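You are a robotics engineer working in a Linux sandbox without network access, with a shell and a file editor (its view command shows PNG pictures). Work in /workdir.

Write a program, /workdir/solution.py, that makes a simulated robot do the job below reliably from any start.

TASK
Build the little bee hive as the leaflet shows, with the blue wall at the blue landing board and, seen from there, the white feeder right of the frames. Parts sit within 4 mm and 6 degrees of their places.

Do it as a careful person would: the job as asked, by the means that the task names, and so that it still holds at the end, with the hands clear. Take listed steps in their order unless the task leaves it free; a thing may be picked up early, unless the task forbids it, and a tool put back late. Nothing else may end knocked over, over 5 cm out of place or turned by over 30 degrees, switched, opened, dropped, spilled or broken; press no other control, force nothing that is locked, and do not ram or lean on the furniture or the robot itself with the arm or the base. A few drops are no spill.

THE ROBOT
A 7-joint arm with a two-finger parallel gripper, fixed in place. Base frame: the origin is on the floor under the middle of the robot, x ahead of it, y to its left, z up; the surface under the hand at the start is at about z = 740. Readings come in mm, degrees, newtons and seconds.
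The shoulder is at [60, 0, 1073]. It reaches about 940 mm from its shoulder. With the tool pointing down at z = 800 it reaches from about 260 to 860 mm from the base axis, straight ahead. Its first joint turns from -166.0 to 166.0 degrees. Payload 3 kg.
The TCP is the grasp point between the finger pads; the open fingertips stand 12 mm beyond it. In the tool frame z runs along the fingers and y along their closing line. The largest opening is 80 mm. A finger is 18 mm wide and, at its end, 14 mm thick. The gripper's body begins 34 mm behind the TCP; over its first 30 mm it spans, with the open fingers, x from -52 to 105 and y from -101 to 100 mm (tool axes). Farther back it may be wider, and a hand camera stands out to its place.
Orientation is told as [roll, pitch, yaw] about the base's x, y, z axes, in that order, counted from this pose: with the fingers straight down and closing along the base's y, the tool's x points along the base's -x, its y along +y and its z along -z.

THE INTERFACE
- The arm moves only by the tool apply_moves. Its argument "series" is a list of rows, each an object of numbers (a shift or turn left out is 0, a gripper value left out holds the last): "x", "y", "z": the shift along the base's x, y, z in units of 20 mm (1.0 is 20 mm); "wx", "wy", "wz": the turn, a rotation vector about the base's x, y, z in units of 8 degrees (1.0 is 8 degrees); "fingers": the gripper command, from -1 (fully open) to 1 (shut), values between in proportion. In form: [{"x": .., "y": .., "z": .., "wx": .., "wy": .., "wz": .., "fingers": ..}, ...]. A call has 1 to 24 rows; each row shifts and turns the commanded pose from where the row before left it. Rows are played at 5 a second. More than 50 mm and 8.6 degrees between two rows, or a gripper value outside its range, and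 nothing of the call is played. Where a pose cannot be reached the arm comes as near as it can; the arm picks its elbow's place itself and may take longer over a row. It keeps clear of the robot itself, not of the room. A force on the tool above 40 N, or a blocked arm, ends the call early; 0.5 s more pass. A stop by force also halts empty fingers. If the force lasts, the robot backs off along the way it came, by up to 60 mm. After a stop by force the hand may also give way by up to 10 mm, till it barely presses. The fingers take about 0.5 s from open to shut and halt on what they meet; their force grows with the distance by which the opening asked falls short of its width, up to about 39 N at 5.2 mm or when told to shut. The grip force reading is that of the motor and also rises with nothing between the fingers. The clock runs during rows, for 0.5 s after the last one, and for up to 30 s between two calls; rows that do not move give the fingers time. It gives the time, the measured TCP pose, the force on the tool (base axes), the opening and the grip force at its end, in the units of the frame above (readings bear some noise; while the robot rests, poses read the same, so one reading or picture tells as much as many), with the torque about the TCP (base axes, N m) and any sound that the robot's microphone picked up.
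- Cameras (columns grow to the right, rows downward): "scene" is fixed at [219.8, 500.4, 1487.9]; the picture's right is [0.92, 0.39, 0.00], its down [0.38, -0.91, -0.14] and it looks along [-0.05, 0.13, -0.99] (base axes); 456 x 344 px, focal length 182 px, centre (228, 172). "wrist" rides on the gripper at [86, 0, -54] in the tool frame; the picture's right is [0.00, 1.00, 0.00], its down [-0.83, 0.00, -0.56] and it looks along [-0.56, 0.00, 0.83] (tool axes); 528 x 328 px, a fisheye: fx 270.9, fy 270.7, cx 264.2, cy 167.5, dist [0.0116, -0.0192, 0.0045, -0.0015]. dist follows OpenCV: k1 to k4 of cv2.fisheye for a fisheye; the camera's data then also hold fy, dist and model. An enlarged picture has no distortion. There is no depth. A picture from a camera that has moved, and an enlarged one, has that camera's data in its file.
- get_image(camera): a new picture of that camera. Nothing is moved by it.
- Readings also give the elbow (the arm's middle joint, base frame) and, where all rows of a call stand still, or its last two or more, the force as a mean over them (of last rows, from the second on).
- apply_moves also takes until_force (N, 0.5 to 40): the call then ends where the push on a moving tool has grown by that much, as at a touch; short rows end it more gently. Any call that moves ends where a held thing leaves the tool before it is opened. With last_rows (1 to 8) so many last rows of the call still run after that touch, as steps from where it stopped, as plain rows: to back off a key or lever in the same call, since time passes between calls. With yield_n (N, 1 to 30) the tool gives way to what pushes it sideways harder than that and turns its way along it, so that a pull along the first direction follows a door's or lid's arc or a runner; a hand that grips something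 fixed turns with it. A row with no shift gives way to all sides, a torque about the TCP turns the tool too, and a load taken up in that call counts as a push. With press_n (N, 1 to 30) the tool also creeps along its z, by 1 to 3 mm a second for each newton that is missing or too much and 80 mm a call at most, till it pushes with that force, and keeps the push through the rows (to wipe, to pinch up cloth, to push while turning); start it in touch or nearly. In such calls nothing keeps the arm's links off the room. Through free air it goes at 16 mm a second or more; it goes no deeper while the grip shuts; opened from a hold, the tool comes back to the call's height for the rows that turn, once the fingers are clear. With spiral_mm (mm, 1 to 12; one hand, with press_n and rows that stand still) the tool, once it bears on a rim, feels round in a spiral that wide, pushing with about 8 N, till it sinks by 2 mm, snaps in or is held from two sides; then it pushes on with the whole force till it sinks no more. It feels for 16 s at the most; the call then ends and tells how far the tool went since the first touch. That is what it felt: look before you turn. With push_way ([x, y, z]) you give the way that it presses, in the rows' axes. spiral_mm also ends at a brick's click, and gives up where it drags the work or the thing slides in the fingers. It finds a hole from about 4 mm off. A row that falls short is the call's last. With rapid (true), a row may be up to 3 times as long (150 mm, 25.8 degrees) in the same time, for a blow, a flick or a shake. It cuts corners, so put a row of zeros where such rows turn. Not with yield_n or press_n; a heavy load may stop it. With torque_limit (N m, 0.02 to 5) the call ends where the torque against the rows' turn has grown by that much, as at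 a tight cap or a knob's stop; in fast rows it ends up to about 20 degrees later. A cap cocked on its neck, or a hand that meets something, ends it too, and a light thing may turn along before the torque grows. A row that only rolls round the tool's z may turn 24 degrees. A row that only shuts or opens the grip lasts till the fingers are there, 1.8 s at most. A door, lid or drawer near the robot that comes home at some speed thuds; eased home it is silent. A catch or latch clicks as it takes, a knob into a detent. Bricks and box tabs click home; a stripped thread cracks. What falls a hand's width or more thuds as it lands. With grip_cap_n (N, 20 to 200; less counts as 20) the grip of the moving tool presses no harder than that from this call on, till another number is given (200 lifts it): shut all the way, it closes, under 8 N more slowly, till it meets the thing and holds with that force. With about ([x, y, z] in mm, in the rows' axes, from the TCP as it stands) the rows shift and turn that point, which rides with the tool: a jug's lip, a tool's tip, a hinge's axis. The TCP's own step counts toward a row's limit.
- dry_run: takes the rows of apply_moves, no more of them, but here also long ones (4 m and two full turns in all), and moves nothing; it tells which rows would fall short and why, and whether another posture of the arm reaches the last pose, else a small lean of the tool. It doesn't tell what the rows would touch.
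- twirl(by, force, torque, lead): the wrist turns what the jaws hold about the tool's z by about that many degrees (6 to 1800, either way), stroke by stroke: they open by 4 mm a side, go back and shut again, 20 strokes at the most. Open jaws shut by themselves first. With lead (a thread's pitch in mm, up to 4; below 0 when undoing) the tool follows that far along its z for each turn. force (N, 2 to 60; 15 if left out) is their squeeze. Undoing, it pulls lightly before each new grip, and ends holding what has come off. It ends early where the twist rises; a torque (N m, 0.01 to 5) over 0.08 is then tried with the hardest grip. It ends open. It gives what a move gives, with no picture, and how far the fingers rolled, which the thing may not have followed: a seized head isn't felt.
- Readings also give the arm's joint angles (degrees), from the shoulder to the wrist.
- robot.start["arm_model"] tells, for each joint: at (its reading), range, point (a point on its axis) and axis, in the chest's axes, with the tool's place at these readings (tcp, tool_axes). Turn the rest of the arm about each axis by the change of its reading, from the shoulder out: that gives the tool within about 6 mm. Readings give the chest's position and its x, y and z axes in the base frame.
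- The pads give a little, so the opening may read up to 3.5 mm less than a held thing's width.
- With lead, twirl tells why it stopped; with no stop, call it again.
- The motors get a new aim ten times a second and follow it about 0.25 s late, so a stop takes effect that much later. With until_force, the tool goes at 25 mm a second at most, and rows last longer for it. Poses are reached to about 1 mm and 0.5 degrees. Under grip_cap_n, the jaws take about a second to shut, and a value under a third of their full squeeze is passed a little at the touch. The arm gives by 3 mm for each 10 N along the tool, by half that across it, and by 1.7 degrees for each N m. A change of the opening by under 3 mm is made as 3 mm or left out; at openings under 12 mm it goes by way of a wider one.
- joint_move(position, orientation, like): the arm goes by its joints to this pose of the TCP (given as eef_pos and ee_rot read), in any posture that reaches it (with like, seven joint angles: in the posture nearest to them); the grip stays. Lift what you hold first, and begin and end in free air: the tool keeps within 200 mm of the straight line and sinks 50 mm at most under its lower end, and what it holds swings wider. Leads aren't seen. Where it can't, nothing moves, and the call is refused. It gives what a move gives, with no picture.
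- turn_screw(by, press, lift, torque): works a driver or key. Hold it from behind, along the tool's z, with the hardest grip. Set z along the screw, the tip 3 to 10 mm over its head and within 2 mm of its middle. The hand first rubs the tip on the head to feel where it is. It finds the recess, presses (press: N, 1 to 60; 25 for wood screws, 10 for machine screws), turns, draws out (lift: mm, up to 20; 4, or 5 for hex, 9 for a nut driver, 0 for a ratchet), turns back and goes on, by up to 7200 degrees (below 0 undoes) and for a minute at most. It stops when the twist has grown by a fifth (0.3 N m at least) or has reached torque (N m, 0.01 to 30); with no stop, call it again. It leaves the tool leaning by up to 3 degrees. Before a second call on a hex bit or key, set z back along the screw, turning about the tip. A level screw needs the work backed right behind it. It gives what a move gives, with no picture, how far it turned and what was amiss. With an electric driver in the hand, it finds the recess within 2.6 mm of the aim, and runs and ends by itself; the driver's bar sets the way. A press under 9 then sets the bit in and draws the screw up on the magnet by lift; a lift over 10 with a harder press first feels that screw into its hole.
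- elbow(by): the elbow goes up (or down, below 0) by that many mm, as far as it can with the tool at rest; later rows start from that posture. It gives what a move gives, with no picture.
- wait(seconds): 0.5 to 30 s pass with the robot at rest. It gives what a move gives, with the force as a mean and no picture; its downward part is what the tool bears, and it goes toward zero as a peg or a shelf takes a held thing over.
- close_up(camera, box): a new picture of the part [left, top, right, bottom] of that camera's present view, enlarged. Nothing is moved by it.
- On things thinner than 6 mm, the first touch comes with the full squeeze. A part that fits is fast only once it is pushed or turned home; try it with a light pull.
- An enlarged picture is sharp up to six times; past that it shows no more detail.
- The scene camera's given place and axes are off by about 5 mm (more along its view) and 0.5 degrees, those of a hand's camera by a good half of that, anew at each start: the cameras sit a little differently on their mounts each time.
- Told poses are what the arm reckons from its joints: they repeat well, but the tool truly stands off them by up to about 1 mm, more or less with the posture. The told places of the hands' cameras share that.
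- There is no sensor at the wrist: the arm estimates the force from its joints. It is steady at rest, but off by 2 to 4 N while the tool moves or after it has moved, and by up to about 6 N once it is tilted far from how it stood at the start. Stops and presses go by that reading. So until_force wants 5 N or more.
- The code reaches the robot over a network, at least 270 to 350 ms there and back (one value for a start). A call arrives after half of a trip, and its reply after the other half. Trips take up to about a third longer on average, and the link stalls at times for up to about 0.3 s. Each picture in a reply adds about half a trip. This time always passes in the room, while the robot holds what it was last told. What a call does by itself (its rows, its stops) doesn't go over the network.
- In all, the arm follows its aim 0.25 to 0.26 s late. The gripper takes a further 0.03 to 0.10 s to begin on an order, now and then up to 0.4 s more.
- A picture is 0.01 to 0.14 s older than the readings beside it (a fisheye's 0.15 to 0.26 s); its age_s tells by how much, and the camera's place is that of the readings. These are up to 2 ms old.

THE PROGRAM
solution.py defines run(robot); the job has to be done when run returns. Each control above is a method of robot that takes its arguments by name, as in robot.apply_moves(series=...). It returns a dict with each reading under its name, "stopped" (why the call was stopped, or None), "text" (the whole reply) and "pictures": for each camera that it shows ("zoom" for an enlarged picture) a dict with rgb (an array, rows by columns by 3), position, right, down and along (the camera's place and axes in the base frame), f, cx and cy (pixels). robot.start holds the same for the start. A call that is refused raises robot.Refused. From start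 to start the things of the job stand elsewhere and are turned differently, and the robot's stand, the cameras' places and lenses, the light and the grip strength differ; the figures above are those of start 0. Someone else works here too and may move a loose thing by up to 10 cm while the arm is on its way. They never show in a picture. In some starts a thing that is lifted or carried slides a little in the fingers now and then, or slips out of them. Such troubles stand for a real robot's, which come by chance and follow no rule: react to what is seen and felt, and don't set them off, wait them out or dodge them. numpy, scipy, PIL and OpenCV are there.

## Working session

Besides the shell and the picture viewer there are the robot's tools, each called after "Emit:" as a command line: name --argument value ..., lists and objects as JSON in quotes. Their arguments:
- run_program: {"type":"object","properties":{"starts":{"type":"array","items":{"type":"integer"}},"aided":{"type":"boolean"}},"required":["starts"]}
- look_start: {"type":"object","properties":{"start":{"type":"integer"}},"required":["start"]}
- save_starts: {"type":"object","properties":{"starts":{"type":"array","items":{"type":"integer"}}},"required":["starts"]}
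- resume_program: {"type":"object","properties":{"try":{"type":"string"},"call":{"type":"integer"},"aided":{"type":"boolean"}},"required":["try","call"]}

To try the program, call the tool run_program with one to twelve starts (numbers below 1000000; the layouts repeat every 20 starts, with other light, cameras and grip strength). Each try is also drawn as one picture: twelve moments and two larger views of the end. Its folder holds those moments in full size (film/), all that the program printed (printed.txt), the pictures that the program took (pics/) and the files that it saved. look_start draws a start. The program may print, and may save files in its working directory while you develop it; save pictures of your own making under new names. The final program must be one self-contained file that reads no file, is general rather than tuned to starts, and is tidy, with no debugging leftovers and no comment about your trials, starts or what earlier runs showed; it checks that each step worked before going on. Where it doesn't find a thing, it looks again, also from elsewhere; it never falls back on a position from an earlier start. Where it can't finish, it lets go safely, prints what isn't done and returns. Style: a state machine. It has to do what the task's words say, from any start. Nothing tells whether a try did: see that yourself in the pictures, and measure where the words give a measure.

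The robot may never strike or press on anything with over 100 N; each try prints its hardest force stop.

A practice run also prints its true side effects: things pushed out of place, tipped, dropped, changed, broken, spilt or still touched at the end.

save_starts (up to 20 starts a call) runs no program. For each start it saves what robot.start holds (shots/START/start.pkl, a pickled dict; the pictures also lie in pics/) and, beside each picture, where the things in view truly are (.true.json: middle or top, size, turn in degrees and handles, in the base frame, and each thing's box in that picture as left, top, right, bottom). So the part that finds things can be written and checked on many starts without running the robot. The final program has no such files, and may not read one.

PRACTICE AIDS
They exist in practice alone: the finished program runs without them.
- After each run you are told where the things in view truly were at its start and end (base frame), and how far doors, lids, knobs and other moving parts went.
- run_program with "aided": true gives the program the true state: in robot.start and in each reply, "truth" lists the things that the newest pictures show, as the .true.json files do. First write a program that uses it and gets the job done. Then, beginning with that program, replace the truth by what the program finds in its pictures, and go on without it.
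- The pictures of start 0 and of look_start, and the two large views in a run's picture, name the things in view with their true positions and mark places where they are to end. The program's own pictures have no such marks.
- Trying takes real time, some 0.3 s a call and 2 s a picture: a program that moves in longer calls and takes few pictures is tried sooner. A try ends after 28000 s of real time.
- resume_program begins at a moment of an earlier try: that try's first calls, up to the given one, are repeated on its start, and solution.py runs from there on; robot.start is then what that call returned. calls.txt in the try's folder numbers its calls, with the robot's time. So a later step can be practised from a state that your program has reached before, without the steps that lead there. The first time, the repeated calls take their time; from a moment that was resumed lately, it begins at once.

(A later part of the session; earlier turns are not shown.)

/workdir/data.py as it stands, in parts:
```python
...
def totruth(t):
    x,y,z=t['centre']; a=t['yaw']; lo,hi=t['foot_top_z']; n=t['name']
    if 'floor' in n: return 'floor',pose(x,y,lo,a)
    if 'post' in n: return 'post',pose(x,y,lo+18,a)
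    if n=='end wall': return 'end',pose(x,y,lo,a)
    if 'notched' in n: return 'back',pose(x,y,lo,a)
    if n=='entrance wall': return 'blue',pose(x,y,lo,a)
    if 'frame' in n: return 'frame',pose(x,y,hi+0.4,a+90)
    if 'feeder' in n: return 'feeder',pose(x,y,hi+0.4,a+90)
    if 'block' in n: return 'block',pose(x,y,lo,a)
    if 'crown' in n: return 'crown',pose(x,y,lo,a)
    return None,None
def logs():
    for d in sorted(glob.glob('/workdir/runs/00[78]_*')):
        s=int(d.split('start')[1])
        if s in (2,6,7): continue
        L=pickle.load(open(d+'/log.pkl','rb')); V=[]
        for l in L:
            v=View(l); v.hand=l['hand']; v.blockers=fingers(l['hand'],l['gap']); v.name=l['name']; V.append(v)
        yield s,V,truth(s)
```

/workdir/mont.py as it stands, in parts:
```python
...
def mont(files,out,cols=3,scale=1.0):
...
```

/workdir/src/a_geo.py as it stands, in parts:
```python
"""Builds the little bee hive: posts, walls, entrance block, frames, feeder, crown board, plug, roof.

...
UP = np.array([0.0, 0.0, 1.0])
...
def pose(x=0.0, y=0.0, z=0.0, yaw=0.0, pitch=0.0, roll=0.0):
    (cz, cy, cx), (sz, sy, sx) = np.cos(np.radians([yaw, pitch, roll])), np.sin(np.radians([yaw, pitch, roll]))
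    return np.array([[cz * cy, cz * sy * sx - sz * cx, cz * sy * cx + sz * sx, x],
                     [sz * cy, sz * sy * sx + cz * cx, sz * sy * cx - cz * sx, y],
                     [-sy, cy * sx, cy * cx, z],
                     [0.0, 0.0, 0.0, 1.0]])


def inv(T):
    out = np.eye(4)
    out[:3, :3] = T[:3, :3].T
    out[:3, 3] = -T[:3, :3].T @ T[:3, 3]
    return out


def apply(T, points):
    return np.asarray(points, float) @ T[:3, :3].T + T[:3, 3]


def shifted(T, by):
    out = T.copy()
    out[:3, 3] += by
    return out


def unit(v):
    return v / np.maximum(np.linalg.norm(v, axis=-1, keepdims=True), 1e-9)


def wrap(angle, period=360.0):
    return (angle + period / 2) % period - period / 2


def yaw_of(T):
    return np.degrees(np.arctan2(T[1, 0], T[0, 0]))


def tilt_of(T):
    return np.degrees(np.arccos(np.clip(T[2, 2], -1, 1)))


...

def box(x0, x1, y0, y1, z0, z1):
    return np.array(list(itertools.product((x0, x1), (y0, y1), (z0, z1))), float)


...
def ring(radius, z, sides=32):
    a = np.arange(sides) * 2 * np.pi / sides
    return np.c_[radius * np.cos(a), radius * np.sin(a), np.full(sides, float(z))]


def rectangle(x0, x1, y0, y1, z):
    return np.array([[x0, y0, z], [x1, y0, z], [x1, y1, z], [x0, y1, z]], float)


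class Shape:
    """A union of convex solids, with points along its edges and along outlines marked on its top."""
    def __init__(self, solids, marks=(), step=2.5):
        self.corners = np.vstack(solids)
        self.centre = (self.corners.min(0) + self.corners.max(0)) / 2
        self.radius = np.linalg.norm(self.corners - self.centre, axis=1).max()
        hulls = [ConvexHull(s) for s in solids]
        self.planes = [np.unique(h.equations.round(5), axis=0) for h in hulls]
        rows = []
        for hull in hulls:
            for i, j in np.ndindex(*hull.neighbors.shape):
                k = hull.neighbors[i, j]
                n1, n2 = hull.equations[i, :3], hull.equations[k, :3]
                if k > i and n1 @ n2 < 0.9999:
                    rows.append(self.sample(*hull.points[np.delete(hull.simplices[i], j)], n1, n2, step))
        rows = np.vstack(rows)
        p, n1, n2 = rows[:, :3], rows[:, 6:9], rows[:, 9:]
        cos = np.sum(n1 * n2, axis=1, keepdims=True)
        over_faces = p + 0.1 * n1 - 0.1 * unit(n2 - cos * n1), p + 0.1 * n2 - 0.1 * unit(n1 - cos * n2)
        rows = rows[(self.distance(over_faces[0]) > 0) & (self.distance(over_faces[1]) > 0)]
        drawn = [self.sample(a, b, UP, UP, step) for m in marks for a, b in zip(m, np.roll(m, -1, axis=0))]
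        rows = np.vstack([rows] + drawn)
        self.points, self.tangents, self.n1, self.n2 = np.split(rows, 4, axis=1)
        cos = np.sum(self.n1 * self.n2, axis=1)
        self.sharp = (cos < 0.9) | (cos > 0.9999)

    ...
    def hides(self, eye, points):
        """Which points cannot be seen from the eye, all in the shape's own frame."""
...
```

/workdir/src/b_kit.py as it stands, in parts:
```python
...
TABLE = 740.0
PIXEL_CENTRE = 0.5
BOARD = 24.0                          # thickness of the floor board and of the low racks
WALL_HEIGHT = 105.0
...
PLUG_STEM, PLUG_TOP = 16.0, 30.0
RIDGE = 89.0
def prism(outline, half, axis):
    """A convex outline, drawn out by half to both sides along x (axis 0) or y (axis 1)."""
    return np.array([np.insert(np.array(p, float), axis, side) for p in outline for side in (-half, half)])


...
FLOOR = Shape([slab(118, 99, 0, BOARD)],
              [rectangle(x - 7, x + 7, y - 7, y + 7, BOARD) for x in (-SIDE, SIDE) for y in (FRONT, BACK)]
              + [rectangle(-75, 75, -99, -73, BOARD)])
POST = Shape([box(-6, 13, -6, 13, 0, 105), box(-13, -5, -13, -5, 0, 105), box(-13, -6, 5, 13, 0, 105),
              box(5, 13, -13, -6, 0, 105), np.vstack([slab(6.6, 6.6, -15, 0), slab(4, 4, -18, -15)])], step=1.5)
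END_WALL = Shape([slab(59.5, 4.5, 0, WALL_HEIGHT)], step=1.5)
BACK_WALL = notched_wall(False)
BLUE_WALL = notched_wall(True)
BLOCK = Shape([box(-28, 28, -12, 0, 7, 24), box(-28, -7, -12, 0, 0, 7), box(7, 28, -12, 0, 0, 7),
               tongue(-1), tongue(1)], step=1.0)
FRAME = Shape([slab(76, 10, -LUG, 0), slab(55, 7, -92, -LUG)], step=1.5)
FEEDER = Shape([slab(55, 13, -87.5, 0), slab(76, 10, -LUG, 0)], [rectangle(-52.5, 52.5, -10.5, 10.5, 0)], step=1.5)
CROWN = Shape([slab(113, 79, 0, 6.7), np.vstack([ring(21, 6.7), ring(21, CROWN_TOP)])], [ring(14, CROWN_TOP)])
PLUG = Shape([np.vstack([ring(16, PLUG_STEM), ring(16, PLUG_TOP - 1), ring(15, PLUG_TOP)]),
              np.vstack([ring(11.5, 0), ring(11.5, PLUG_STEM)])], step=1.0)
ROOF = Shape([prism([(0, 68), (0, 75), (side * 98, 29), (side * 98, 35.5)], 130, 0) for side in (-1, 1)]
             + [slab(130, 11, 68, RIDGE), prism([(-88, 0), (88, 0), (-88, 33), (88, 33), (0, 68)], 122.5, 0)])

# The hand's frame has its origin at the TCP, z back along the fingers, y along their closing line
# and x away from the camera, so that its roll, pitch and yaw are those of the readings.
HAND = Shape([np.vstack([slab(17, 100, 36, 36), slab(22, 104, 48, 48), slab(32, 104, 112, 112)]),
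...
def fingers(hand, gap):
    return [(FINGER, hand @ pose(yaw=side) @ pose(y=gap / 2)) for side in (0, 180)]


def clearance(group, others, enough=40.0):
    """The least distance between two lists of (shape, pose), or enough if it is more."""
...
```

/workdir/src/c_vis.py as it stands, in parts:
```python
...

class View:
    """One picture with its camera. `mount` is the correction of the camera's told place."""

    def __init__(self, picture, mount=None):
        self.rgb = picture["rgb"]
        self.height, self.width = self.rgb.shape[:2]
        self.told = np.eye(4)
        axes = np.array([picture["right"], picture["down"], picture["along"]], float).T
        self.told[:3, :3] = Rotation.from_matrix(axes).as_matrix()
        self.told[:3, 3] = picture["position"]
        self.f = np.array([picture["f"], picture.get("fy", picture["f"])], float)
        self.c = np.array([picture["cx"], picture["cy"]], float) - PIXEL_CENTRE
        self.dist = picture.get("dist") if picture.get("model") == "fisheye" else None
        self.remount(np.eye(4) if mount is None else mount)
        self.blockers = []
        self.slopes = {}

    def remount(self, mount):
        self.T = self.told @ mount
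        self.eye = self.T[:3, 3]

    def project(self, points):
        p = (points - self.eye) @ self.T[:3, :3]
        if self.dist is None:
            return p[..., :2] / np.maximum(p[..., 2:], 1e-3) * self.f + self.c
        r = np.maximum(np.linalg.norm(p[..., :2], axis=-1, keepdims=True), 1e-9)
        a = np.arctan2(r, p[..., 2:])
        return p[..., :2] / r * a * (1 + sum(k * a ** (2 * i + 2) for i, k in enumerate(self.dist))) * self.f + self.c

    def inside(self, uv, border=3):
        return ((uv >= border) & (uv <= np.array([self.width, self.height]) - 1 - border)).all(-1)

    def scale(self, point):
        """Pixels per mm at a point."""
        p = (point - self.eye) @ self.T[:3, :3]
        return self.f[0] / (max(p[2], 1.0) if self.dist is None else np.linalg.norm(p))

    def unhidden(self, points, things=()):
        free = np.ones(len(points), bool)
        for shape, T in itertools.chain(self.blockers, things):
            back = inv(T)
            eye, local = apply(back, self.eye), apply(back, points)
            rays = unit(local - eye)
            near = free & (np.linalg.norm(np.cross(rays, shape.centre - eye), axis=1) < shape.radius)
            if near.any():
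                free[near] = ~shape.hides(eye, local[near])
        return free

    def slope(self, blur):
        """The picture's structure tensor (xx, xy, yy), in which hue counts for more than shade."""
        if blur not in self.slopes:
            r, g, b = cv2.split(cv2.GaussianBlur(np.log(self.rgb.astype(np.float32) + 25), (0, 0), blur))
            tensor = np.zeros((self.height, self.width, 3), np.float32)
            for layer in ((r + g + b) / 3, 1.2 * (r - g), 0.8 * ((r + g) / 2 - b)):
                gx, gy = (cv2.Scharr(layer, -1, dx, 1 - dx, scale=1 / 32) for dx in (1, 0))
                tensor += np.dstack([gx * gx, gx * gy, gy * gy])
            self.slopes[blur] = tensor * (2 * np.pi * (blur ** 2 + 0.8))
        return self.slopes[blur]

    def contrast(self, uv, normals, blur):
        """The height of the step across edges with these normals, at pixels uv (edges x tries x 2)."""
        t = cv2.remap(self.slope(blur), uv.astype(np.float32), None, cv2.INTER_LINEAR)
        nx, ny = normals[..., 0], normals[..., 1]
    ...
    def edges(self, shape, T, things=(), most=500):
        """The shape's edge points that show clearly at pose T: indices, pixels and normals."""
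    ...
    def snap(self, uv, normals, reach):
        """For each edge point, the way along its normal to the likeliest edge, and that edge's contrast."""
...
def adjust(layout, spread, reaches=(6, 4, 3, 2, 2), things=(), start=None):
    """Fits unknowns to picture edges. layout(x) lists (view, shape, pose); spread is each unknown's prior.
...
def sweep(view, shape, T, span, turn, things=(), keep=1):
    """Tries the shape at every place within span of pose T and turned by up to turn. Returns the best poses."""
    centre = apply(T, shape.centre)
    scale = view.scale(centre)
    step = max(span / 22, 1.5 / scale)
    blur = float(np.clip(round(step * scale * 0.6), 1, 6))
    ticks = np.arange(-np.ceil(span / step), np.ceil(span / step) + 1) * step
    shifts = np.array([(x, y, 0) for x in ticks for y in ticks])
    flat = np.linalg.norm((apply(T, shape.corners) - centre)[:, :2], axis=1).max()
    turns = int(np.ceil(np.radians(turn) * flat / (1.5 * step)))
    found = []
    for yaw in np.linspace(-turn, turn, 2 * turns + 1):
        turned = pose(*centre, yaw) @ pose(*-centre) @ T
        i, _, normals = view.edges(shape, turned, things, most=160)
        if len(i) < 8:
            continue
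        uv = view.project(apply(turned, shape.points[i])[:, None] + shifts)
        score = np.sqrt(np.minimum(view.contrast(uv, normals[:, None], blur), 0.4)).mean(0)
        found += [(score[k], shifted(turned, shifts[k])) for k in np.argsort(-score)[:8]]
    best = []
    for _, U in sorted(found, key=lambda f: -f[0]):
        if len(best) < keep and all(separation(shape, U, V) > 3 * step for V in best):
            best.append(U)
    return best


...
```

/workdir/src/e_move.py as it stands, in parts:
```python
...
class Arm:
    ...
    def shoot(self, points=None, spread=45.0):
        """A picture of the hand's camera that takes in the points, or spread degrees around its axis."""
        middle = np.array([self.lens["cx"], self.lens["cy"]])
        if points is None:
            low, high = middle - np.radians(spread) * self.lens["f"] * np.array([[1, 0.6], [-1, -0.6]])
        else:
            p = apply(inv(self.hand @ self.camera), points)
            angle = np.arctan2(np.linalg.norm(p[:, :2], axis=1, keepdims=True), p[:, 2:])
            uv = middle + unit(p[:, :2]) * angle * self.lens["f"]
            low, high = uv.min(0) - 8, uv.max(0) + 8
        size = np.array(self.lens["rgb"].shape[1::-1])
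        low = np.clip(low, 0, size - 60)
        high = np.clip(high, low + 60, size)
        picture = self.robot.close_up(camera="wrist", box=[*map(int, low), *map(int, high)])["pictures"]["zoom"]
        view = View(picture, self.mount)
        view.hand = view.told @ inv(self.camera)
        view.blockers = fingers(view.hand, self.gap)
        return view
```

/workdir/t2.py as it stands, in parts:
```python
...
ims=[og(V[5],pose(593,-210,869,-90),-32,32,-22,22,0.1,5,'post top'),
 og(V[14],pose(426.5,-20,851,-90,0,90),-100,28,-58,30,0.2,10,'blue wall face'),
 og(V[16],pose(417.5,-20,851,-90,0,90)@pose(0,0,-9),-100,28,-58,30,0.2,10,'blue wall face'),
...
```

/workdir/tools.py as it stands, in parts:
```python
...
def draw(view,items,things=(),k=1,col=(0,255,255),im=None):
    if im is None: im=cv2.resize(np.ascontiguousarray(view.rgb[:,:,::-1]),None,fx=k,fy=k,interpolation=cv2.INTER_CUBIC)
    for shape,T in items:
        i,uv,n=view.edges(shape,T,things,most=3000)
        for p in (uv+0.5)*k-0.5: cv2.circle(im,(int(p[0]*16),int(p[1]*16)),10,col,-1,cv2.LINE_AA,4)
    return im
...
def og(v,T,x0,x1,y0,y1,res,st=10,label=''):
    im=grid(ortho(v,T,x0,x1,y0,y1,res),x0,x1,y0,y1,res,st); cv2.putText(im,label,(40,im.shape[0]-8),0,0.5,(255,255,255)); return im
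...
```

View /workdir/pics/m.png

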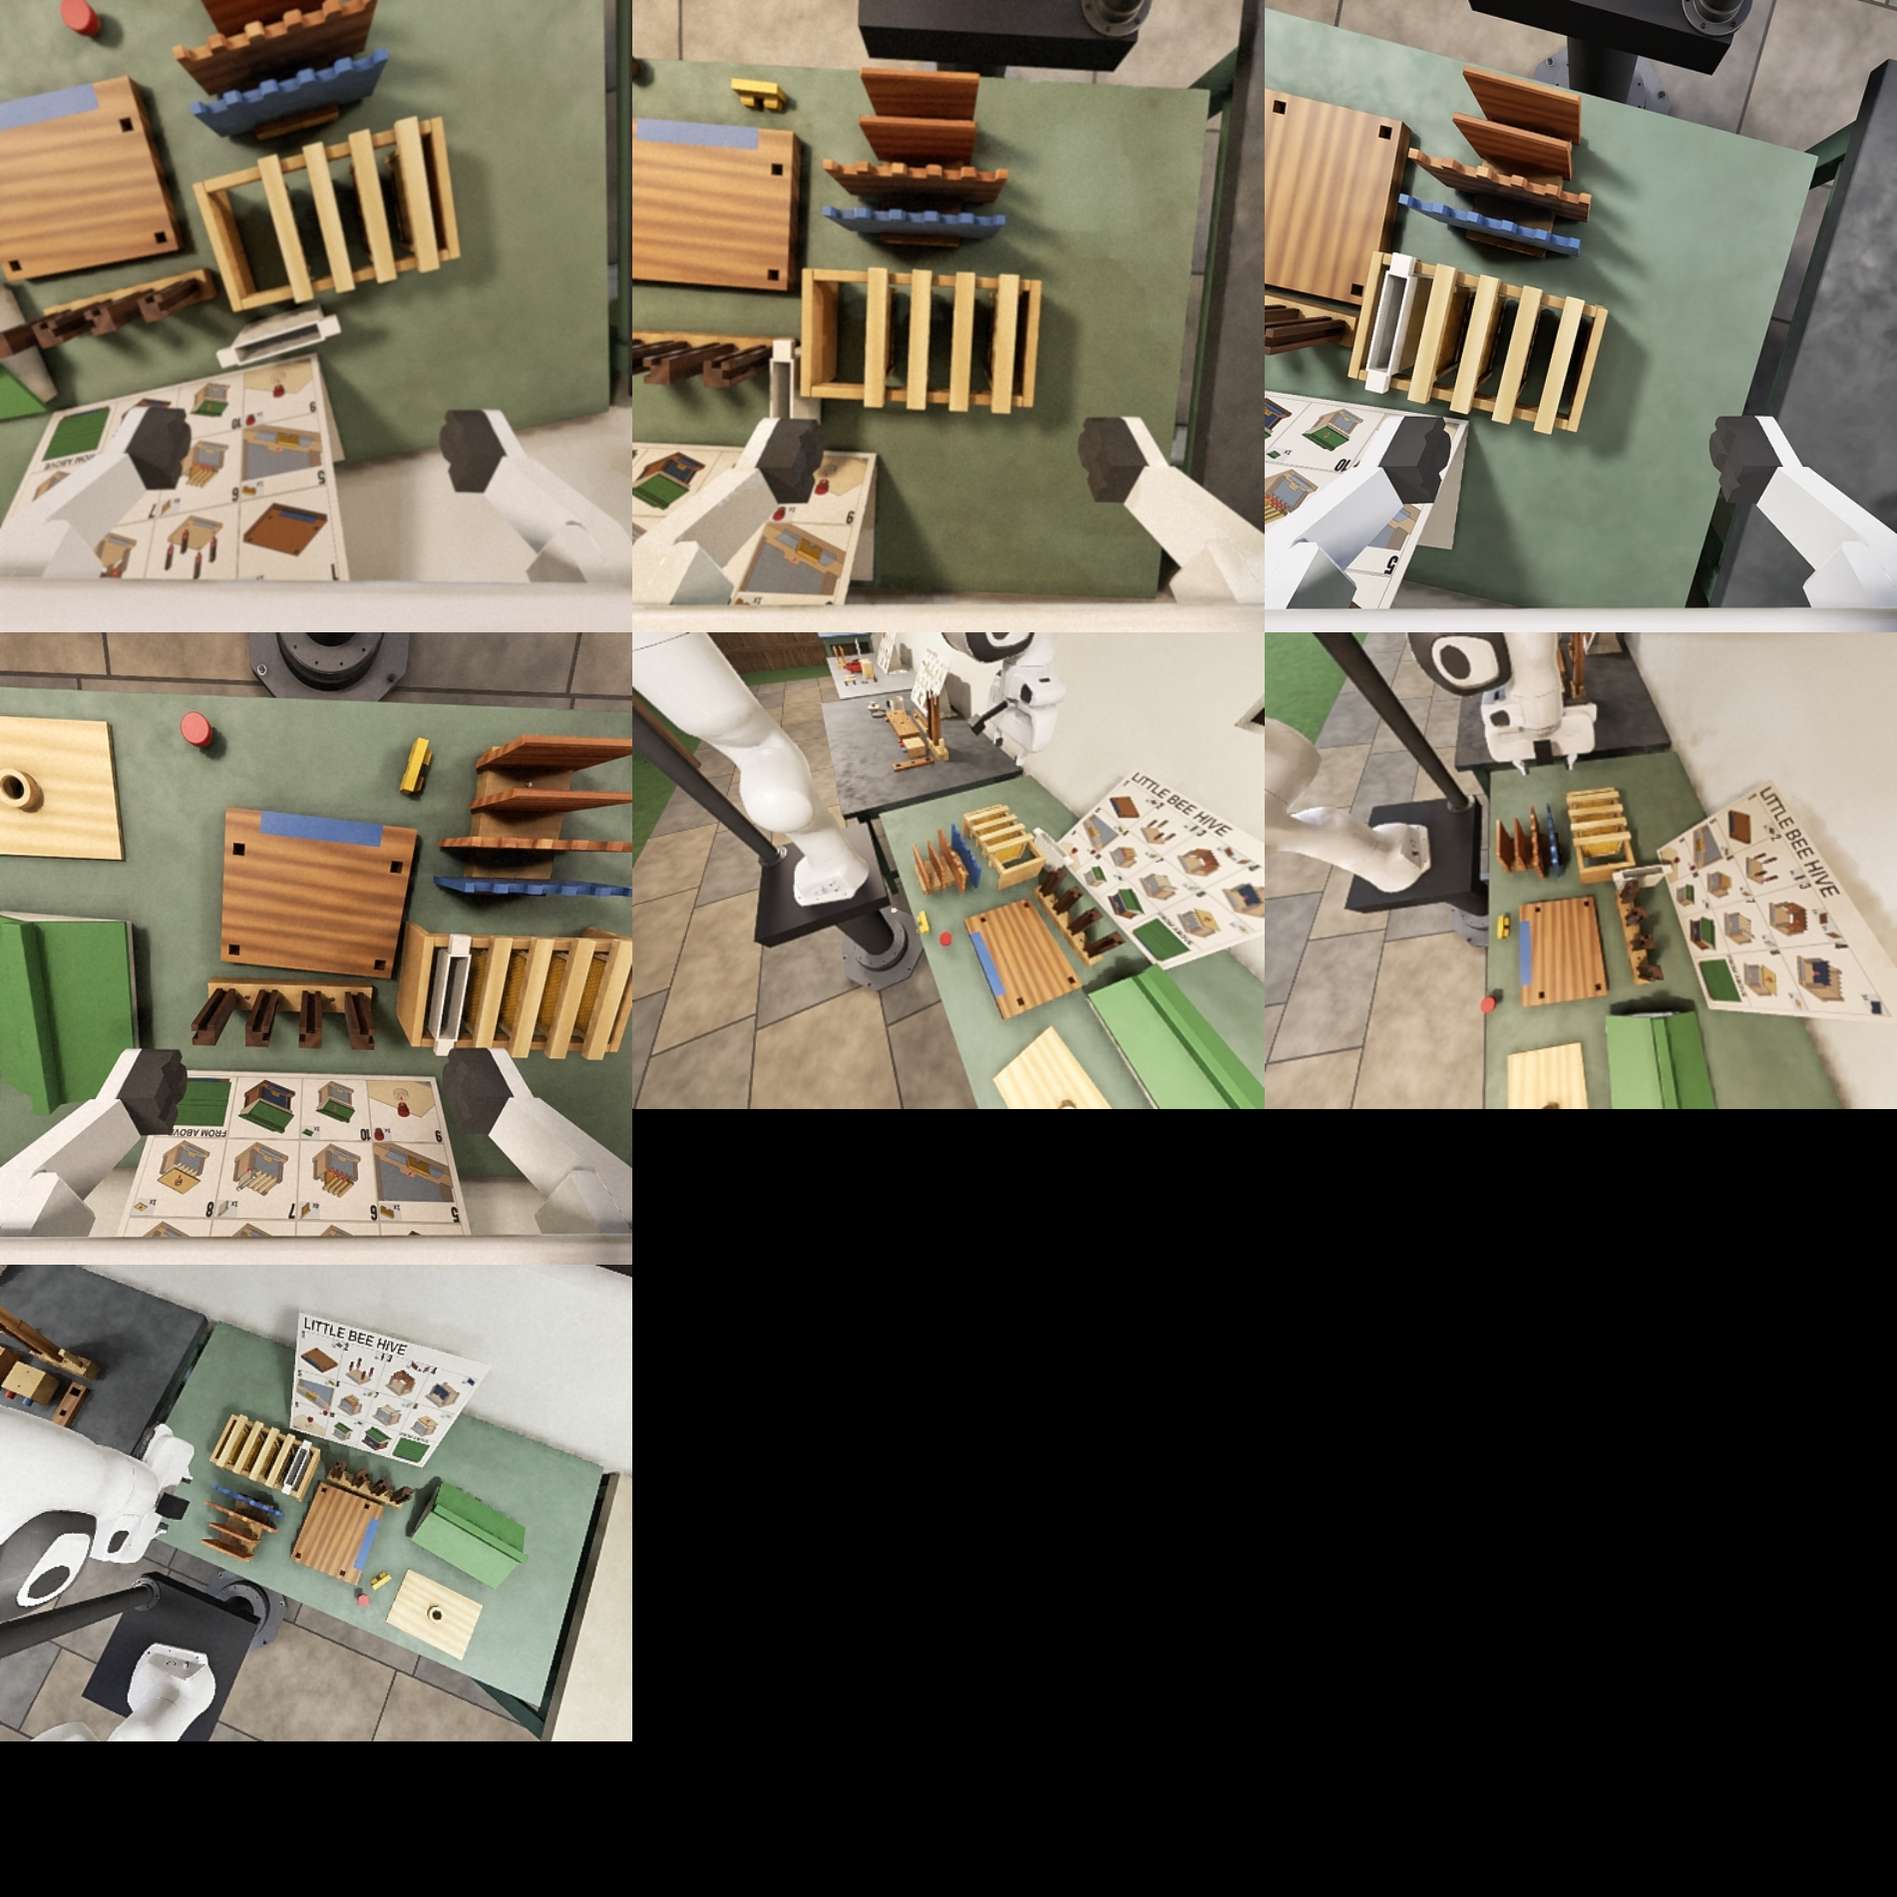

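```bash
cd /workdir && cat > t8.py <<'EOF'
from data import *
from scipy.optimize import least_squares
def fit(s,pts,off):
    st=pickle.load(open(f'shots/{s}/start.pkl','rb')); v=View(st['pictures']['scene']); uv=(np.array(pts)-off+0.5)/1.39-0.5
    def P(x): return apply(pose(x[0],x[1],740,x[2]),[[-x[3]/2,x[4],x[5]],[x[3]/2,x[4],x[5]],[-x[3]/2,0,0],[x[3]/2,0,0]])
    r=least_squares(lambda x:(v.project(P(x))-uv).ravel(),[300,800,0,420,100,380]); print(s,r.x,np.abs(r.fun).max())
fit(0,[(302,1315),(492,1369),(292,1437),(424,1470)],(0,1268))
fit(5,[(1773,783),(1898,1025),(1661,853),(1714,1010)],(1268,634))
D={s:(V,tr) for s,V,tr in logs()}
def onz(v,uv,z):
    d=v.T[:3,:3]@np.r_[(np.array(uv)-v.c)/v.f,1]; return v.eye+d*(z-v.eye[2])/d[2]
v=D[35][0][1]
print([onz(v,np.array(p)/1.2,740) for p in ((317,354),(20,418),(345,462))])
v=D[26][0][2]
print([onz(v,(np.array(p)-[0,634])/1.2,740) for p in ((437,1079),(170,1075))])
ims=[]
for s,i,x,y,a in ((35,1,720,-400,-85),(26,2,690,620,-45)):
    v=D[s][0][i]; ims.append(og(v,pose(x,y,740,a)@pose(roll=73),-280,280,-40,300,0.8,40))
mont(ims,'pics/m.png',2,1)
EOF
python3 t8.py
```

```text
0 [229.43 798.97   6.17 417.73 157.21 263.95] 1.618290301275124
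5 [319.34 787.47  -2.78 423.53 139.65 235.22] 3.8323608991657636
[array([ 734.21, -169.18,  740.  ]), array([ 723.45, -643.43,  740.  ]), array([ 928.29, -171.88,  740.  ])]
[array([529.63, 787.15, 740.  ]), array([835.01, 492.16, 740.  ])]
```

```bash
cd /workdir && cat > t8.py <<'EOF'
from data import *
D={s:(V,tr) for s,V,tr in logs()}
ims=[]
for s,i,x,y,a in ((26,2,682.3,639.6,-44),(26,3,682.3,639.6,-44),(35,1,729,-379,-91.5),(35,2,729,-379,-91.5)):
    v=D[s][0][i]; ims.append(og(v,pose(x,y,740,a)@pose(roll=60),-260,260,-40,300,0.8,40))
mont(ims,'pics/m.png',2,1)
EOF
python3 t8.py
```

```text
(no output)
```

View /workdir/pics/m.png

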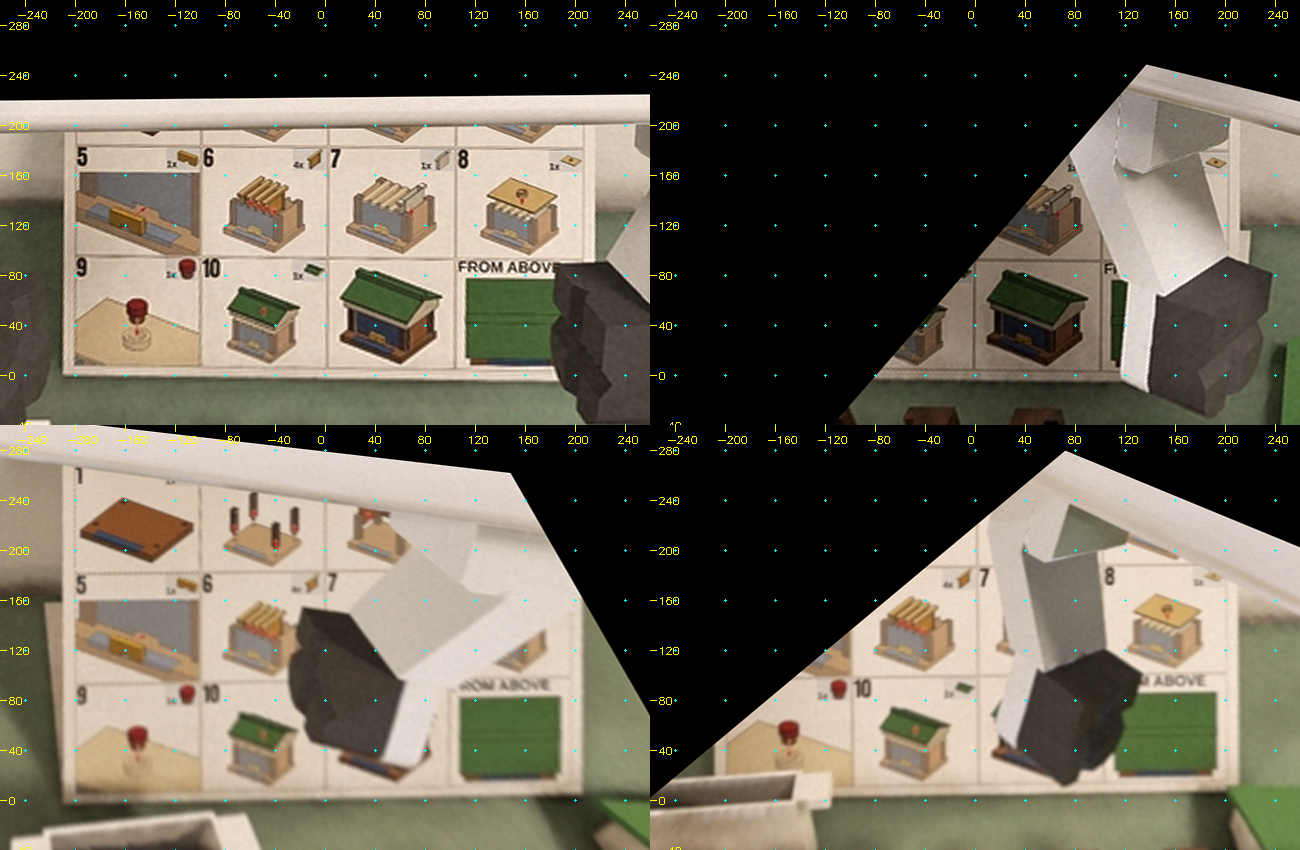

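```bash
cd /workdir && python3 - <<'EOF'
s=open('src/c_vis.py').read()
a=s.index('class View'); b=s.index('    def unhidden')
new='''class View:
    """One enlarged picture with its camera. `mount` is the correction of the camera's told place."""

    def __init__(self, picture, mount=np.eye(4)):
        self.rgb = picture["rgb"]
        self.height, self.width = self.rgb.shape[:2]
        self.told = np.eye(4)
        axes = np.array([picture["right"], picture["down"], picture["along"]], float).T
        self.told[:3, :3] = Rotation.from_matrix(axes).as_matrix()
        self.told[:3, 3] = picture["position"]
        self.f = float(picture["f"])
        self.c = np.array([picture["cx"], picture["cy"]], float) - PIXEL_CENTRE
        self.remount(mount)
        self.hand, self.blockers = None, []
        self.clear = np.ones((self.height, self.width), np.uint8)
        self.slopes, self.masks = {}, {}

    def remount(self, mount):
        self.T = self.told @ mount
        self.eye = self.T[:3, 3]

    def ride(self, hand, gap):
        """Notes the hand that carried the camera, and what it covers of the picture."""
        self.hand, self.blockers = hand, fingers(hand, gap)
        self.clear[max(0, int(self.c[1] + 0.78 * self.f)):] = 0
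        for shape, T in self.blockers:
            for solid in shape.solids:
                cv2.fillConvexPoly(self.clear, cv2.convexHull(self.project(apply(T, solid)).astype(np.int32)), 0)
        self.clear = cv2.erode(self.clear, None, iterations=int(self.f / 40))

    def project(self, points):
        p = (points - self.eye) @ self.T[:3, :3]
        return p[..., :2] / np.maximum(p[..., 2:], 1.0) * self.f + self.c

    def pick(self, layer, uv):
        """The layer's values at these pixels, 0 at the picture's border and beyond it."""
        inside = ((uv >= 3) & (uv <= np.array([self.width, self.height]) - 4)).all(-1)
        at = (uv * inside[..., None] + 0.5).astype(int)
        return (layer[at[..., 1], at[..., 0]] > 0) & inside

    def inside(self, uv):
        return self.pick(self.clear, uv)

    def coloured(self, colour, uv):
        if colour not in self.masks:
            hsv = cv2.cvtColor(cv2.GaussianBlur(self.rgb.astype(np.float32) / 255, (0, 0), 0.8), cv2.COLOR_RGB2HSV)
            hsv[..., 0] = (hsv[..., 0] + 30) % 360 - 30
            self.masks[colour] = cv2.inRange(hsv, colour[::2], colour[1::2]) & (self.clear * 255)
        return self.pick(self.masks[colour], uv)

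    def scale(self, point):
        """Pixels per mm at a point."""
        return self.f / max((point - self.eye) @ self.T[:3, 2], 1.0)

'''
s=s[:a]+new+s[b:]
s=s.replace("for shape, T in itertools.chain(self.blockers, things):","for shape, T in things:")
s=s.replace("self.hand, self.blockers = None, []","self.hand = None").replace("self.hand, self.blockers = hand, fingers(hand, gap)","self.hand = hand").replace("for shape, T in self.blockers:","for shape, T in fingers(hand, gap):")
s=s.replace("turned = pose(*centre, yaw)","U = pose(*centre, yaw)").replace("view.edges(shape, turned,","view.edges(shape, U,").replace("apply(turned, shape","apply(U, shape").replace("shifted(turned,","shifted(U,")
open('src/c_vis.py','w').write(s)
s=open('src/a_geo.py').read()
s=s.replace("        self.corners = np.vstack(solids)\n","        self.solids = solids\n        self.corners = np.vstack(solids)\n")
s=s.replace('''def rectangle(''','''def lattice(xs, ys, zs):
    return np.array(list(itertools.product(xs, ys, zs)), float)


def rectangle(''')
s=s.replace('''def box(x0, x1, y0, y1, z0, z1):
    return np.array(list(itertools.product((x0, x1), (y0, y1), (z0, z1))), float)
''','''def box(x0, x1, y0, y1, z0, z1):
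    return lattice((x0, x1), (y0, y1), (z0, z1))
''')
open('src/a_geo.py','w').write(s)
s=open('src/e_move.py').read()
s=s.replace('''        view.hand = view.told @ inv(self.camera)
        view.blockers = fingers(view.hand, self.gap)
''','''        view.ride(view.told @ inv(self.camera), self.gap)
''')
open('src/e_move.py','w').write(s)
s=open('data.py').read()
s=s.replace("v.hand=l['hand']; v.blockers=fingers(l['hand'],l['gap']);","v.ride(l['hand'],l['gap']);")
open('data.py','w').write(s)
s=open('src/b_kit.py').read()
s=s.replace('''
# The hand's frame''','''LEAFLET = Shape([prism([(0, 0), (150, 260), (195, 0)], 210, 0)], step=5.0)

# The hand's frame''')
open('src/b_kit.py','w').write(s)
EOF
cat > src/f_find.py <<'EOF'


# ---------------------------------------------------------------- finding the parts

# Ranges of hue, saturation and brightness.
CEDAR = (10, 38, 0.28, 0.9, 0.25, 1.0)
BLUE = (198, 250, 0.14, 1.0, 0.15, 1.0)
DARK = (0, 38, 0.2, 0.9, 0.05, 0.66)
PINE = (30, 68, 0.06, 0.58, 0.5, 1.0)
WHITE = (-30, 330, 0.0, 0.27, 0.55, 1.0)
YELLOW = (39, 66, 0.33, 1.0, 0.4, 1.0)
RED = (-18, 14, 0.36, 1.0, 0.25, 1.0)
GREEN = (78, 135, 0.25, 1.0, 0.15, 1.0)


class Kind:
    """A kind of thing: its shape, points in it by colour, its period about z and the heights it stands at."""

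    def __init__(self, name, shape, spots, period, heights, step):
        self.name, self.shape, self.spots, self.period, self.step = name, shape, spots, period, step
        self.rests = [pose(z=TABLE + h) for h in heights]

    def outline(self, T):
        """The indices of the edge points that border on upward faces at pose T."""
        shape, up = self.shape, T[2, :3]
        i = np.flatnonzero(shape.sharp & (np.maximum(shape.n1 @ up, shape.n2 @ up) > 0.45))
        return i[~shape.hides(5000 * up, shape.points[i])]

    def colours(self, view, T, shifts):
        """For pose T under each of the shifts, how many spots are in view and how many show their colour."""
        seen, right = np.zeros((2, len(shifts)))
        for colour, points in self.spots:
            uv = view.project(apply(T, points)[:, None] + shifts)
            seen += view.inside(uv).mean(0) / len(self.spots)
            right += view.coloured(colour, uv).mean(0) / len(self.spots)
        return seen, right


def on_leaflet(xs, ups):
    return apply(pose(roll=60), lattice(xs, ups, [0]))


ALONG_TEETH = lattice((-86, -54, -18, 18, 54, 86), [0], [103])
FLOOR_KIND = Kind("floor board", FLOOR, [(CEDAR, lattice((0, -55, 55, -108, 108), (0, -35, 45, 60), [BOARD])),
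                                         (BLUE, lattice((0, -35, 35, -66, 66), [-86], [BOARD]))], 360, [0], 7.0)
POST_KIND = Kind("post", POST, [(DARK, lattice((2, 9), (2, 9), [104]))], 360, [BOARD], 1.6)
END_KIND = Kind("end wall", END_WALL, [(CEDAR, lattice((0, -28, 28, -55, 55), [0], [104]))], 180, [6], 2.5)
BACK_KIND = Kind("notched wall", BACK_WALL, [(CEDAR, ALONG_TEETH[[2, 0, 1, 3, 4, 5]])], 180, [6], 2.5)
BLUE_KIND = Kind("blue wall", BLUE_WALL, [(BLUE, ALONG_TEETH[[2, 0, 1, 3, 4, 5]])], 180, [6], 2.5)
BLOCK_KIND = Kind("entrance block", BLOCK, [(YELLOW, lattice((0, -23, 23), [-6], [22]))], 360, [0], 2.0)
FRAME_KIND = Kind("frame", FRAME, [(PINE, lattice((0, -35, 35, -70, 70), (-4, 4), [0]))], 180, [101.4], 3.0)
FEEDER_KIND = Kind("feeder", FEEDER, [(WHITE, lattice((-62, -71, 62, 71), (-4, 4), [0]))], 180, [101.4, 87.5], 3.0)
CROWN_KIND = Kind("crown board", CROWN, [(PINE, lattice((50, -50, -102, 102), (25, -25, -68, 68), [6.7]))],
                  180, [0], 6.0)
PLUG_KIND = Kind("plug", PLUG, [(RED, np.vstack([[0, 0, PLUG_TOP], ring(10, PLUG_TOP, 6)]))], 0, [0], 2.0)
ROOF_KIND = Kind("roof", ROOF, [(GREEN, lattice((0, -60, 60, -118, 118), [0], [RIDGE])),
                                (GREEN, lattice((0, -60, 60, -118, 118), (-80, 80), [42]))], 180, [0], 7.0)
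LEAFLET_KIND = Kind("leaflet", LEAFLET, [(GREEN, on_leaflet((150, 125, 175), (30, 62))),
                                         (WHITE, on_leaflet((-190, -110, -85, -12), (25, 60)))], 360, [0], 8.0)


def candidates(view, kind, rest, centre, span, keep):
    """Poses of a thing resting within span of the centre, as its colours and its outline suggest them."""
    colour, points = kind.spots[0]
    anchor = apply(rest, points[0])
    ticks = np.arange(-span, span + kind.step, kind.step)
    places = lattice(centre[0] + ticks, centre[1] + ticks, [0])
    places = places[view.coloured(colour, view.project(places + anchor[2] * UP))]
    rest = shifted(rest, -anchor * [1, 1, 0])
    i = kind.outline(rest)
    i = i[np.linspace(0, len(i) - 1, 70).astype(int)]
    reach = np.linalg.norm(apply(rest, kind.shape.corners)[:, :2], axis=1).max()
    count = int(np.radians(kind.period) * reach / kind.step / 2.2 / 4 + 1) * 4
    found = []
    for yaw in np.arange(count if kind.period else 1) * kind.period / count:
        T = pose(yaw=yaw) @ rest
        seen, right = kind.colours(view, T, places)
        shifts = places[(seen > 0.55) & (right > 0.84 * seen)][:30000]
        if len(shifts):
            edge = apply(T, kind.shape.points[i]) + shifts[:, None]
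            uv = view.project(edge)
            normals = unit(view.project(edge + kind.shape.tangents[i] @ T[:3, :3].T) - uv)[..., ::-1] * [1, -1]
            blur = float(np.clip(round(kind.step * view.scale(edge[0, 0]) * 0.5), 1, 6))
            visible = view.inside(uv)
            score = np.sum(np.sqrt(np.minimum(view.contrast(uv, normals, blur), 0.3)) * visible, axis=1)
            score /= visible.sum(1) + 6
            found += [(score[k], shifted(T, shifts[k])) for k in np.argsort(-score)[:12 * keep]]
    best = []
    for _, T in sorted(found, key=lambda f: -f[0])[:400 * keep]:
        if len(best) < keep and not any(alike(kind, T, U, 3 * kind.step + 4) for U in best):
            best.append(T)
    return best


def alike(kind, A, B, within):
    """Whether two poses of a kind are the same but for its symmetry."""
    D = inv(A) @ B
    turn = wrap(yaw_of(D), kind.period) if kind.period else 0.0
    return (np.linalg.norm(apply(D, kind.shape.centre) - kind.shape.centre) < within and tilt_of(D) < 30
            and np.radians(abs(turn)) * kind.shape.radius < 2 * within)


def slid(T, x):
    """Pose T, shifted over the table by x[0], x[1] and turned about its own origin by x[2]."""
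    return pose(*(T[:3, 3] + [x[0], x[1], 0]), x[2]) @ pose(*-T[:3, 3]) @ T


def refine(views, kind, T, things=(), reaches=(6, 4, 3, 2)):
    """Pose T, slid over the table to fit the pictures."""
    spread = [5, 5, 5 if kind.period else 0.01]
    return slid(T, adjust(lambda x: [(v, kind.shape, slid(T, x)) for v in views], spread, reaches, things)[0])


def belief(views, kind, T, things=()):
    """The share of a thing's outline that the pictures confirm at pose T, lowered by wrong colours."""
    outline = kind.outline(T)
    hits = tries = 0.0
    for view in views:
        i, uv, normals = view.edges(kind.shape, T, things)
        on_top = np.isin(i, outline)
        if on_top.sum() < 8:
            continue
        way, contrast = view.snap(uv[on_top], normals[on_top], 3)
        slack = max(1.2, 0.6 * view.scale(apply(T, kind.shape.centre)))
        seen, right = kind.colours(view, T, np.zeros((1, 3)))
        weight = min(1.0, on_top.sum() / min(len(outline), 150))
        hits += weight * np.mean((np.abs(way) < slack) & (contrast > 0.06)) * (right[0] + 0.2) / (seen[0] + 0.2)
        tries += weight
    return hits / (tries + 0.15)


def overlaps(shape, T, things):
    return clearance([(shape, T)], things, 1.0) < -2.5


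def locate(views, kind, centre, span, things=(), count=1):
    """Up to count things of a kind within span of the centre, as (belief, pose), the likeliest first."""
    tried, rated = [], []
    for view, rest in itertools.product(views, kind.rests):
        for T in candidates(view, kind, rest, centre, span, count + 2):
            if not any(alike(kind, T, U, 2 * kind.step) for U in tried) and not overlaps(kind.shape, T, things):
                U = refine(views, kind, refine([view], kind, T, things, (6, 3)), things, (4, 3, 2))
                tried += [T, U]
                rated.append((belief(views, kind, U, things), U))
    found = []
    for rating, T in sorted(rated, key=lambda r: -r[0]):
        if len(found) < count and not overlaps(kind.shape, T, [*things, *((kind.shape, U) for _, U in found)]):
            found.append((rating, T))
    return found


def calibrate(views, floor):
    """The true place of the hand's camera on its mount and the floor board's pose, from several sides."""
    def mount(x):
        return pose(*x[3:9])

    def layout(x):
        for view in views:
            view.remount(mount(x))
        return [(view, FLOOR, slid(floor, x)) for view in views]

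    x, share, _ = adjust(layout, [8, 8, 2, 4, 4, 5, 0.5, 0.5, 0.5], (14, 10, 7, 5, 3, 2, 2))
    return mount(x), slid(floor, x), share
EOF
cat > t9.py <<'EOF'
from data import *
import time,sys
from multiprocessing import Pool
cv2.setNumThreads(1)
KINDS=dict(leaflet=(LEAFLET_KIND,1),roof=(ROOF_KIND,1),crown=(CROWN_KIND,1),blue=(BLUE_KIND,1),back=(BACK_KIND,1),end=(END_KIND,2),feeder=(FEEDER_KIND,1),frame=(FRAME_KIND,4),post=(POST_KIND,4),block=(BLOCK_KIND,1),plug=(PLUG_KIND,1))
def err(kind,T,tr):
    if not tr: return f'{T[:2,3].round()}{yaw_of(T):.0f}'
    U=min(tr,key=lambda U:np.linalg.norm(U[:3,3]-T[:3,3])); p=apply(T,[0,-0.5,0]) if kind is BLOCK_KIND else T[:3,3]
    return f'{np.linalg.norm(U[:3,3]-p):.1f}/{wrap(yaw_of(T)-yaw_of(U),kind.period):.0f}'
def job(a):
    s,V,tr=a; t=time.time(); out=[f'{s}:']
    f=locate([V[2]],FLOOR_KIND,[60,0],900); out.append(f'floor {f[0][0]:.2f} {err(FLOOR_KIND,f[0][1],tr["floor"])}')
    M,F,share=calibrate([V[2]]+V[4:],f[0][1]); out.append(f'cal {share:.2f} {M[:3,3].round(1)} {err(FLOOR_KIND,F,tr["floor"])} {time.time()-t:.0f}s\n   ')
    for v in V: v.remount(M)
    things=[(FLOOR,F)]
    for n,(k,c) in KINDS.items():
        t=time.time(); r=locate(V[1:4],k,F[:3,3],600,things,c+1)
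        out.append(n+' '+' '.join(f'{b:.2f}:{err(k,T,tr.get(n))}' for b,T in r[:c])+(f' ({r[c][0]:.2f})' if len(r)>c else '')+f' {time.time()-t:.0f}s|')
        things+=[(k.shape,T) for b,T in r[:c] if b>0.4]
    return ' '.join(out)
sel=eval(sys.argv[1])
with Pool(2) as p:
    for o in p.imap(job,[a for a in logs() if a[0] in sel]): print(o,flush=True)
EOF
export OMP_NUM_THREADS=1 OPENBLAS_NUM_THREADS=1; time python3 t9.py "(0,5,22,35)"
```

```text
0: floor 0.87 2.6/0 cal 0.99 [ 1.9 -1.2  1.3] 1.8/-0 1s
    leaflet 0.67:[232. 809.]7 (0.06) 1s| roof  0s| crown 0.49:6.1/-0 (0.45) 3s| blue 0.43:1.0/-1 1s| back 0.46:1.1/-1 (0.18) 4s| end 0.67:5.8/-0 0.45:5.8/-0 (0.25) 4s| feeder 0.61:2.7/-1 (0.32) 76s| frame 0.87:1.5/-1 0.75:2.8/-0 0.71:10.1/-0 0.66:27.0/-1 (0.55) 9s| post 0.85:2.4/1 0.73:2.1/-88 0.71:2.6/-3 0.59:2.8/84 (0.41) 10s| block 0.74:1.8/-0 (0.72) 1s| plug 0.36:[409. 398.]0 1s|
5: floor 0.86 1.0/1 cal 0.97 [-0.9 -2.3 -1.6] 0.8/0 1s
    leaflet 0.56:[329. 785.]-1 (0.42) 1s| roof 0.91:[651. 622.]174 (0.59) 0s| crown 0.86:1.3/0 (0.32) 10s| blue 0.75:1.3/0 (0.54) 1s| back 0.76:0.8/0 (0.62) 4s| end 0.62:0.9/-0 0.60:0.7/1 (0.51) 5s| feeder 0.77:1.6/0 (0.44) 27s| frame 0.89:1.2/0 0.85:0.9/-0 0.79:1.0/-0 0.64:832.5/84 (0.58) 29s| post 0.79:1.1/-0 0.77:1.7/-1 0.74:1.3/0 0.72:1.9/-1 (0.69) 16s| block 0.79:0.7/-1 (0.59) 2s| plug 0.80:[452. 282.]0 (0.80) 1s|
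22: floor 0.87 3.4/-0 cal 0.91 [ 0.9 -1.3 -1.7] 0.3/-0 1s
    leaflet 0.68:[238. 815.]0 (0.68) 1s| roof 0.90:[638. 701.]-0 (0.48) 0s| crown 0.83:1.0/0 (0.44) 5s| blue 0.60:0.7/-0 (0.33) 1s| back 0.58:1.6/-0 (0.52) 4s| end 0.61:2.2/1 0.49:2.2/-1 (0.48) 3s| feeder 0.61:1.3/-0 (0.37) 54s| frame 0.62:0.4/1 0.60:1.9/-0 0.52:0.6/0 0.51:829.5/-90 (0.50) 12s| post 0.81:0.3/-0 0.74:0.6/-2 0.69:0.3/0 0.68:0.3/88 (0.62) 16s| block 0.65:0.9/0 (0.53) 2s| plug 0.85:[475. 345.]-0 (0.85) 1s|
35: floor 0.85 1.6/-1 cal 0.94 [ 1.1  0.9 -3.4] 0.7/-1 1s
    leaflet 0.61:[ 731. -381.]-90 (0.42) 2s| roof 0.91:[ 607. -694.]87 (0.62) 1s| crown 0.82:0.5/-1 (0.39) 11s| blue 0.57:0.6/0 (0.24) 1s| back 0.50:37.0/1 (0.49) 6s| end 0.46:250.5/90 0.38:352.7/-0 (0.35) 5s| feeder 0.53:1.4/-1 (0.23) 38s| frame 0.74:1.3/-1 0.61:0.9/-1 0.58:15.5/-1 0.54:877.1/-0 (0.53) 30s| post 0.86:0.9/3 0.81:1.4/4 0.80:1.2/-0 0.79:1.2/1 (0.69) 26s| block 0.67:1.5/0 (0.50) 1s| plug 0.71:[ 278. -324.]0 (0.70) 1s|
real	3m52.146s
user	6m54.073s
sys	0m11.445s
```

```bash
cd /workdir && cat > t10.py <<'EOF'
from data import *
D={s:(V,tr) for s,V,tr in logs()}
SH=dict(floor=FLOOR,post=POST,end=END_WALL,back=BACK_WALL,blue=BLUE_WALL,frame=FRAME,feeder=FEEDER,block=BLOCK,crown=CROWN)
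ims=[]
for s in (0,35):
    V,tr=D[s]
    M,F,share=calibrate([V[2]]+V[4:],tr['floor'][0]); print(M,Rotation.from_matrix(M[:3,:3]).as_rotvec(degrees=True),share,F[:3,3],tr['floor'][0][:3,3])
    items=[(SH[k],T) for k in tr for T in tr[k]]
    for v in V: v.remount(M)
    for i in (1,2,3): 
        im=draw(V[i],items,items,k=1.2); im[cv2.resize(V[i].clear,im.shape[:2])==0]//=2; ims.append(im)
mont(ims,'pics/m.png',3,1)
EOF
python3 t10.py
```

```text
[[ 1.   -0.01 -0.    1.92]
 [ 0.01  1.    0.   -1.24]
 [ 0.   -0.    1.    1.25]
 [ 0.    0.    0.    1.  ]] [-0.17 -0.14  0.42] 0.9912718204488778 [275.71 540.52 740.  ] [274. 540. 740.]
[[ 1.    0.   -0.01  1.07]
 [-0.    1.   -0.    0.9 ]
 [ 0.01  0.    1.   -3.45]
 [ 0.    0.    0.    1.  ]] [ 0.14 -0.33 -0.26] 0.9420199501246883 [ 434.33 -418.33  740.  ] [ 435. -418.  740.]
```

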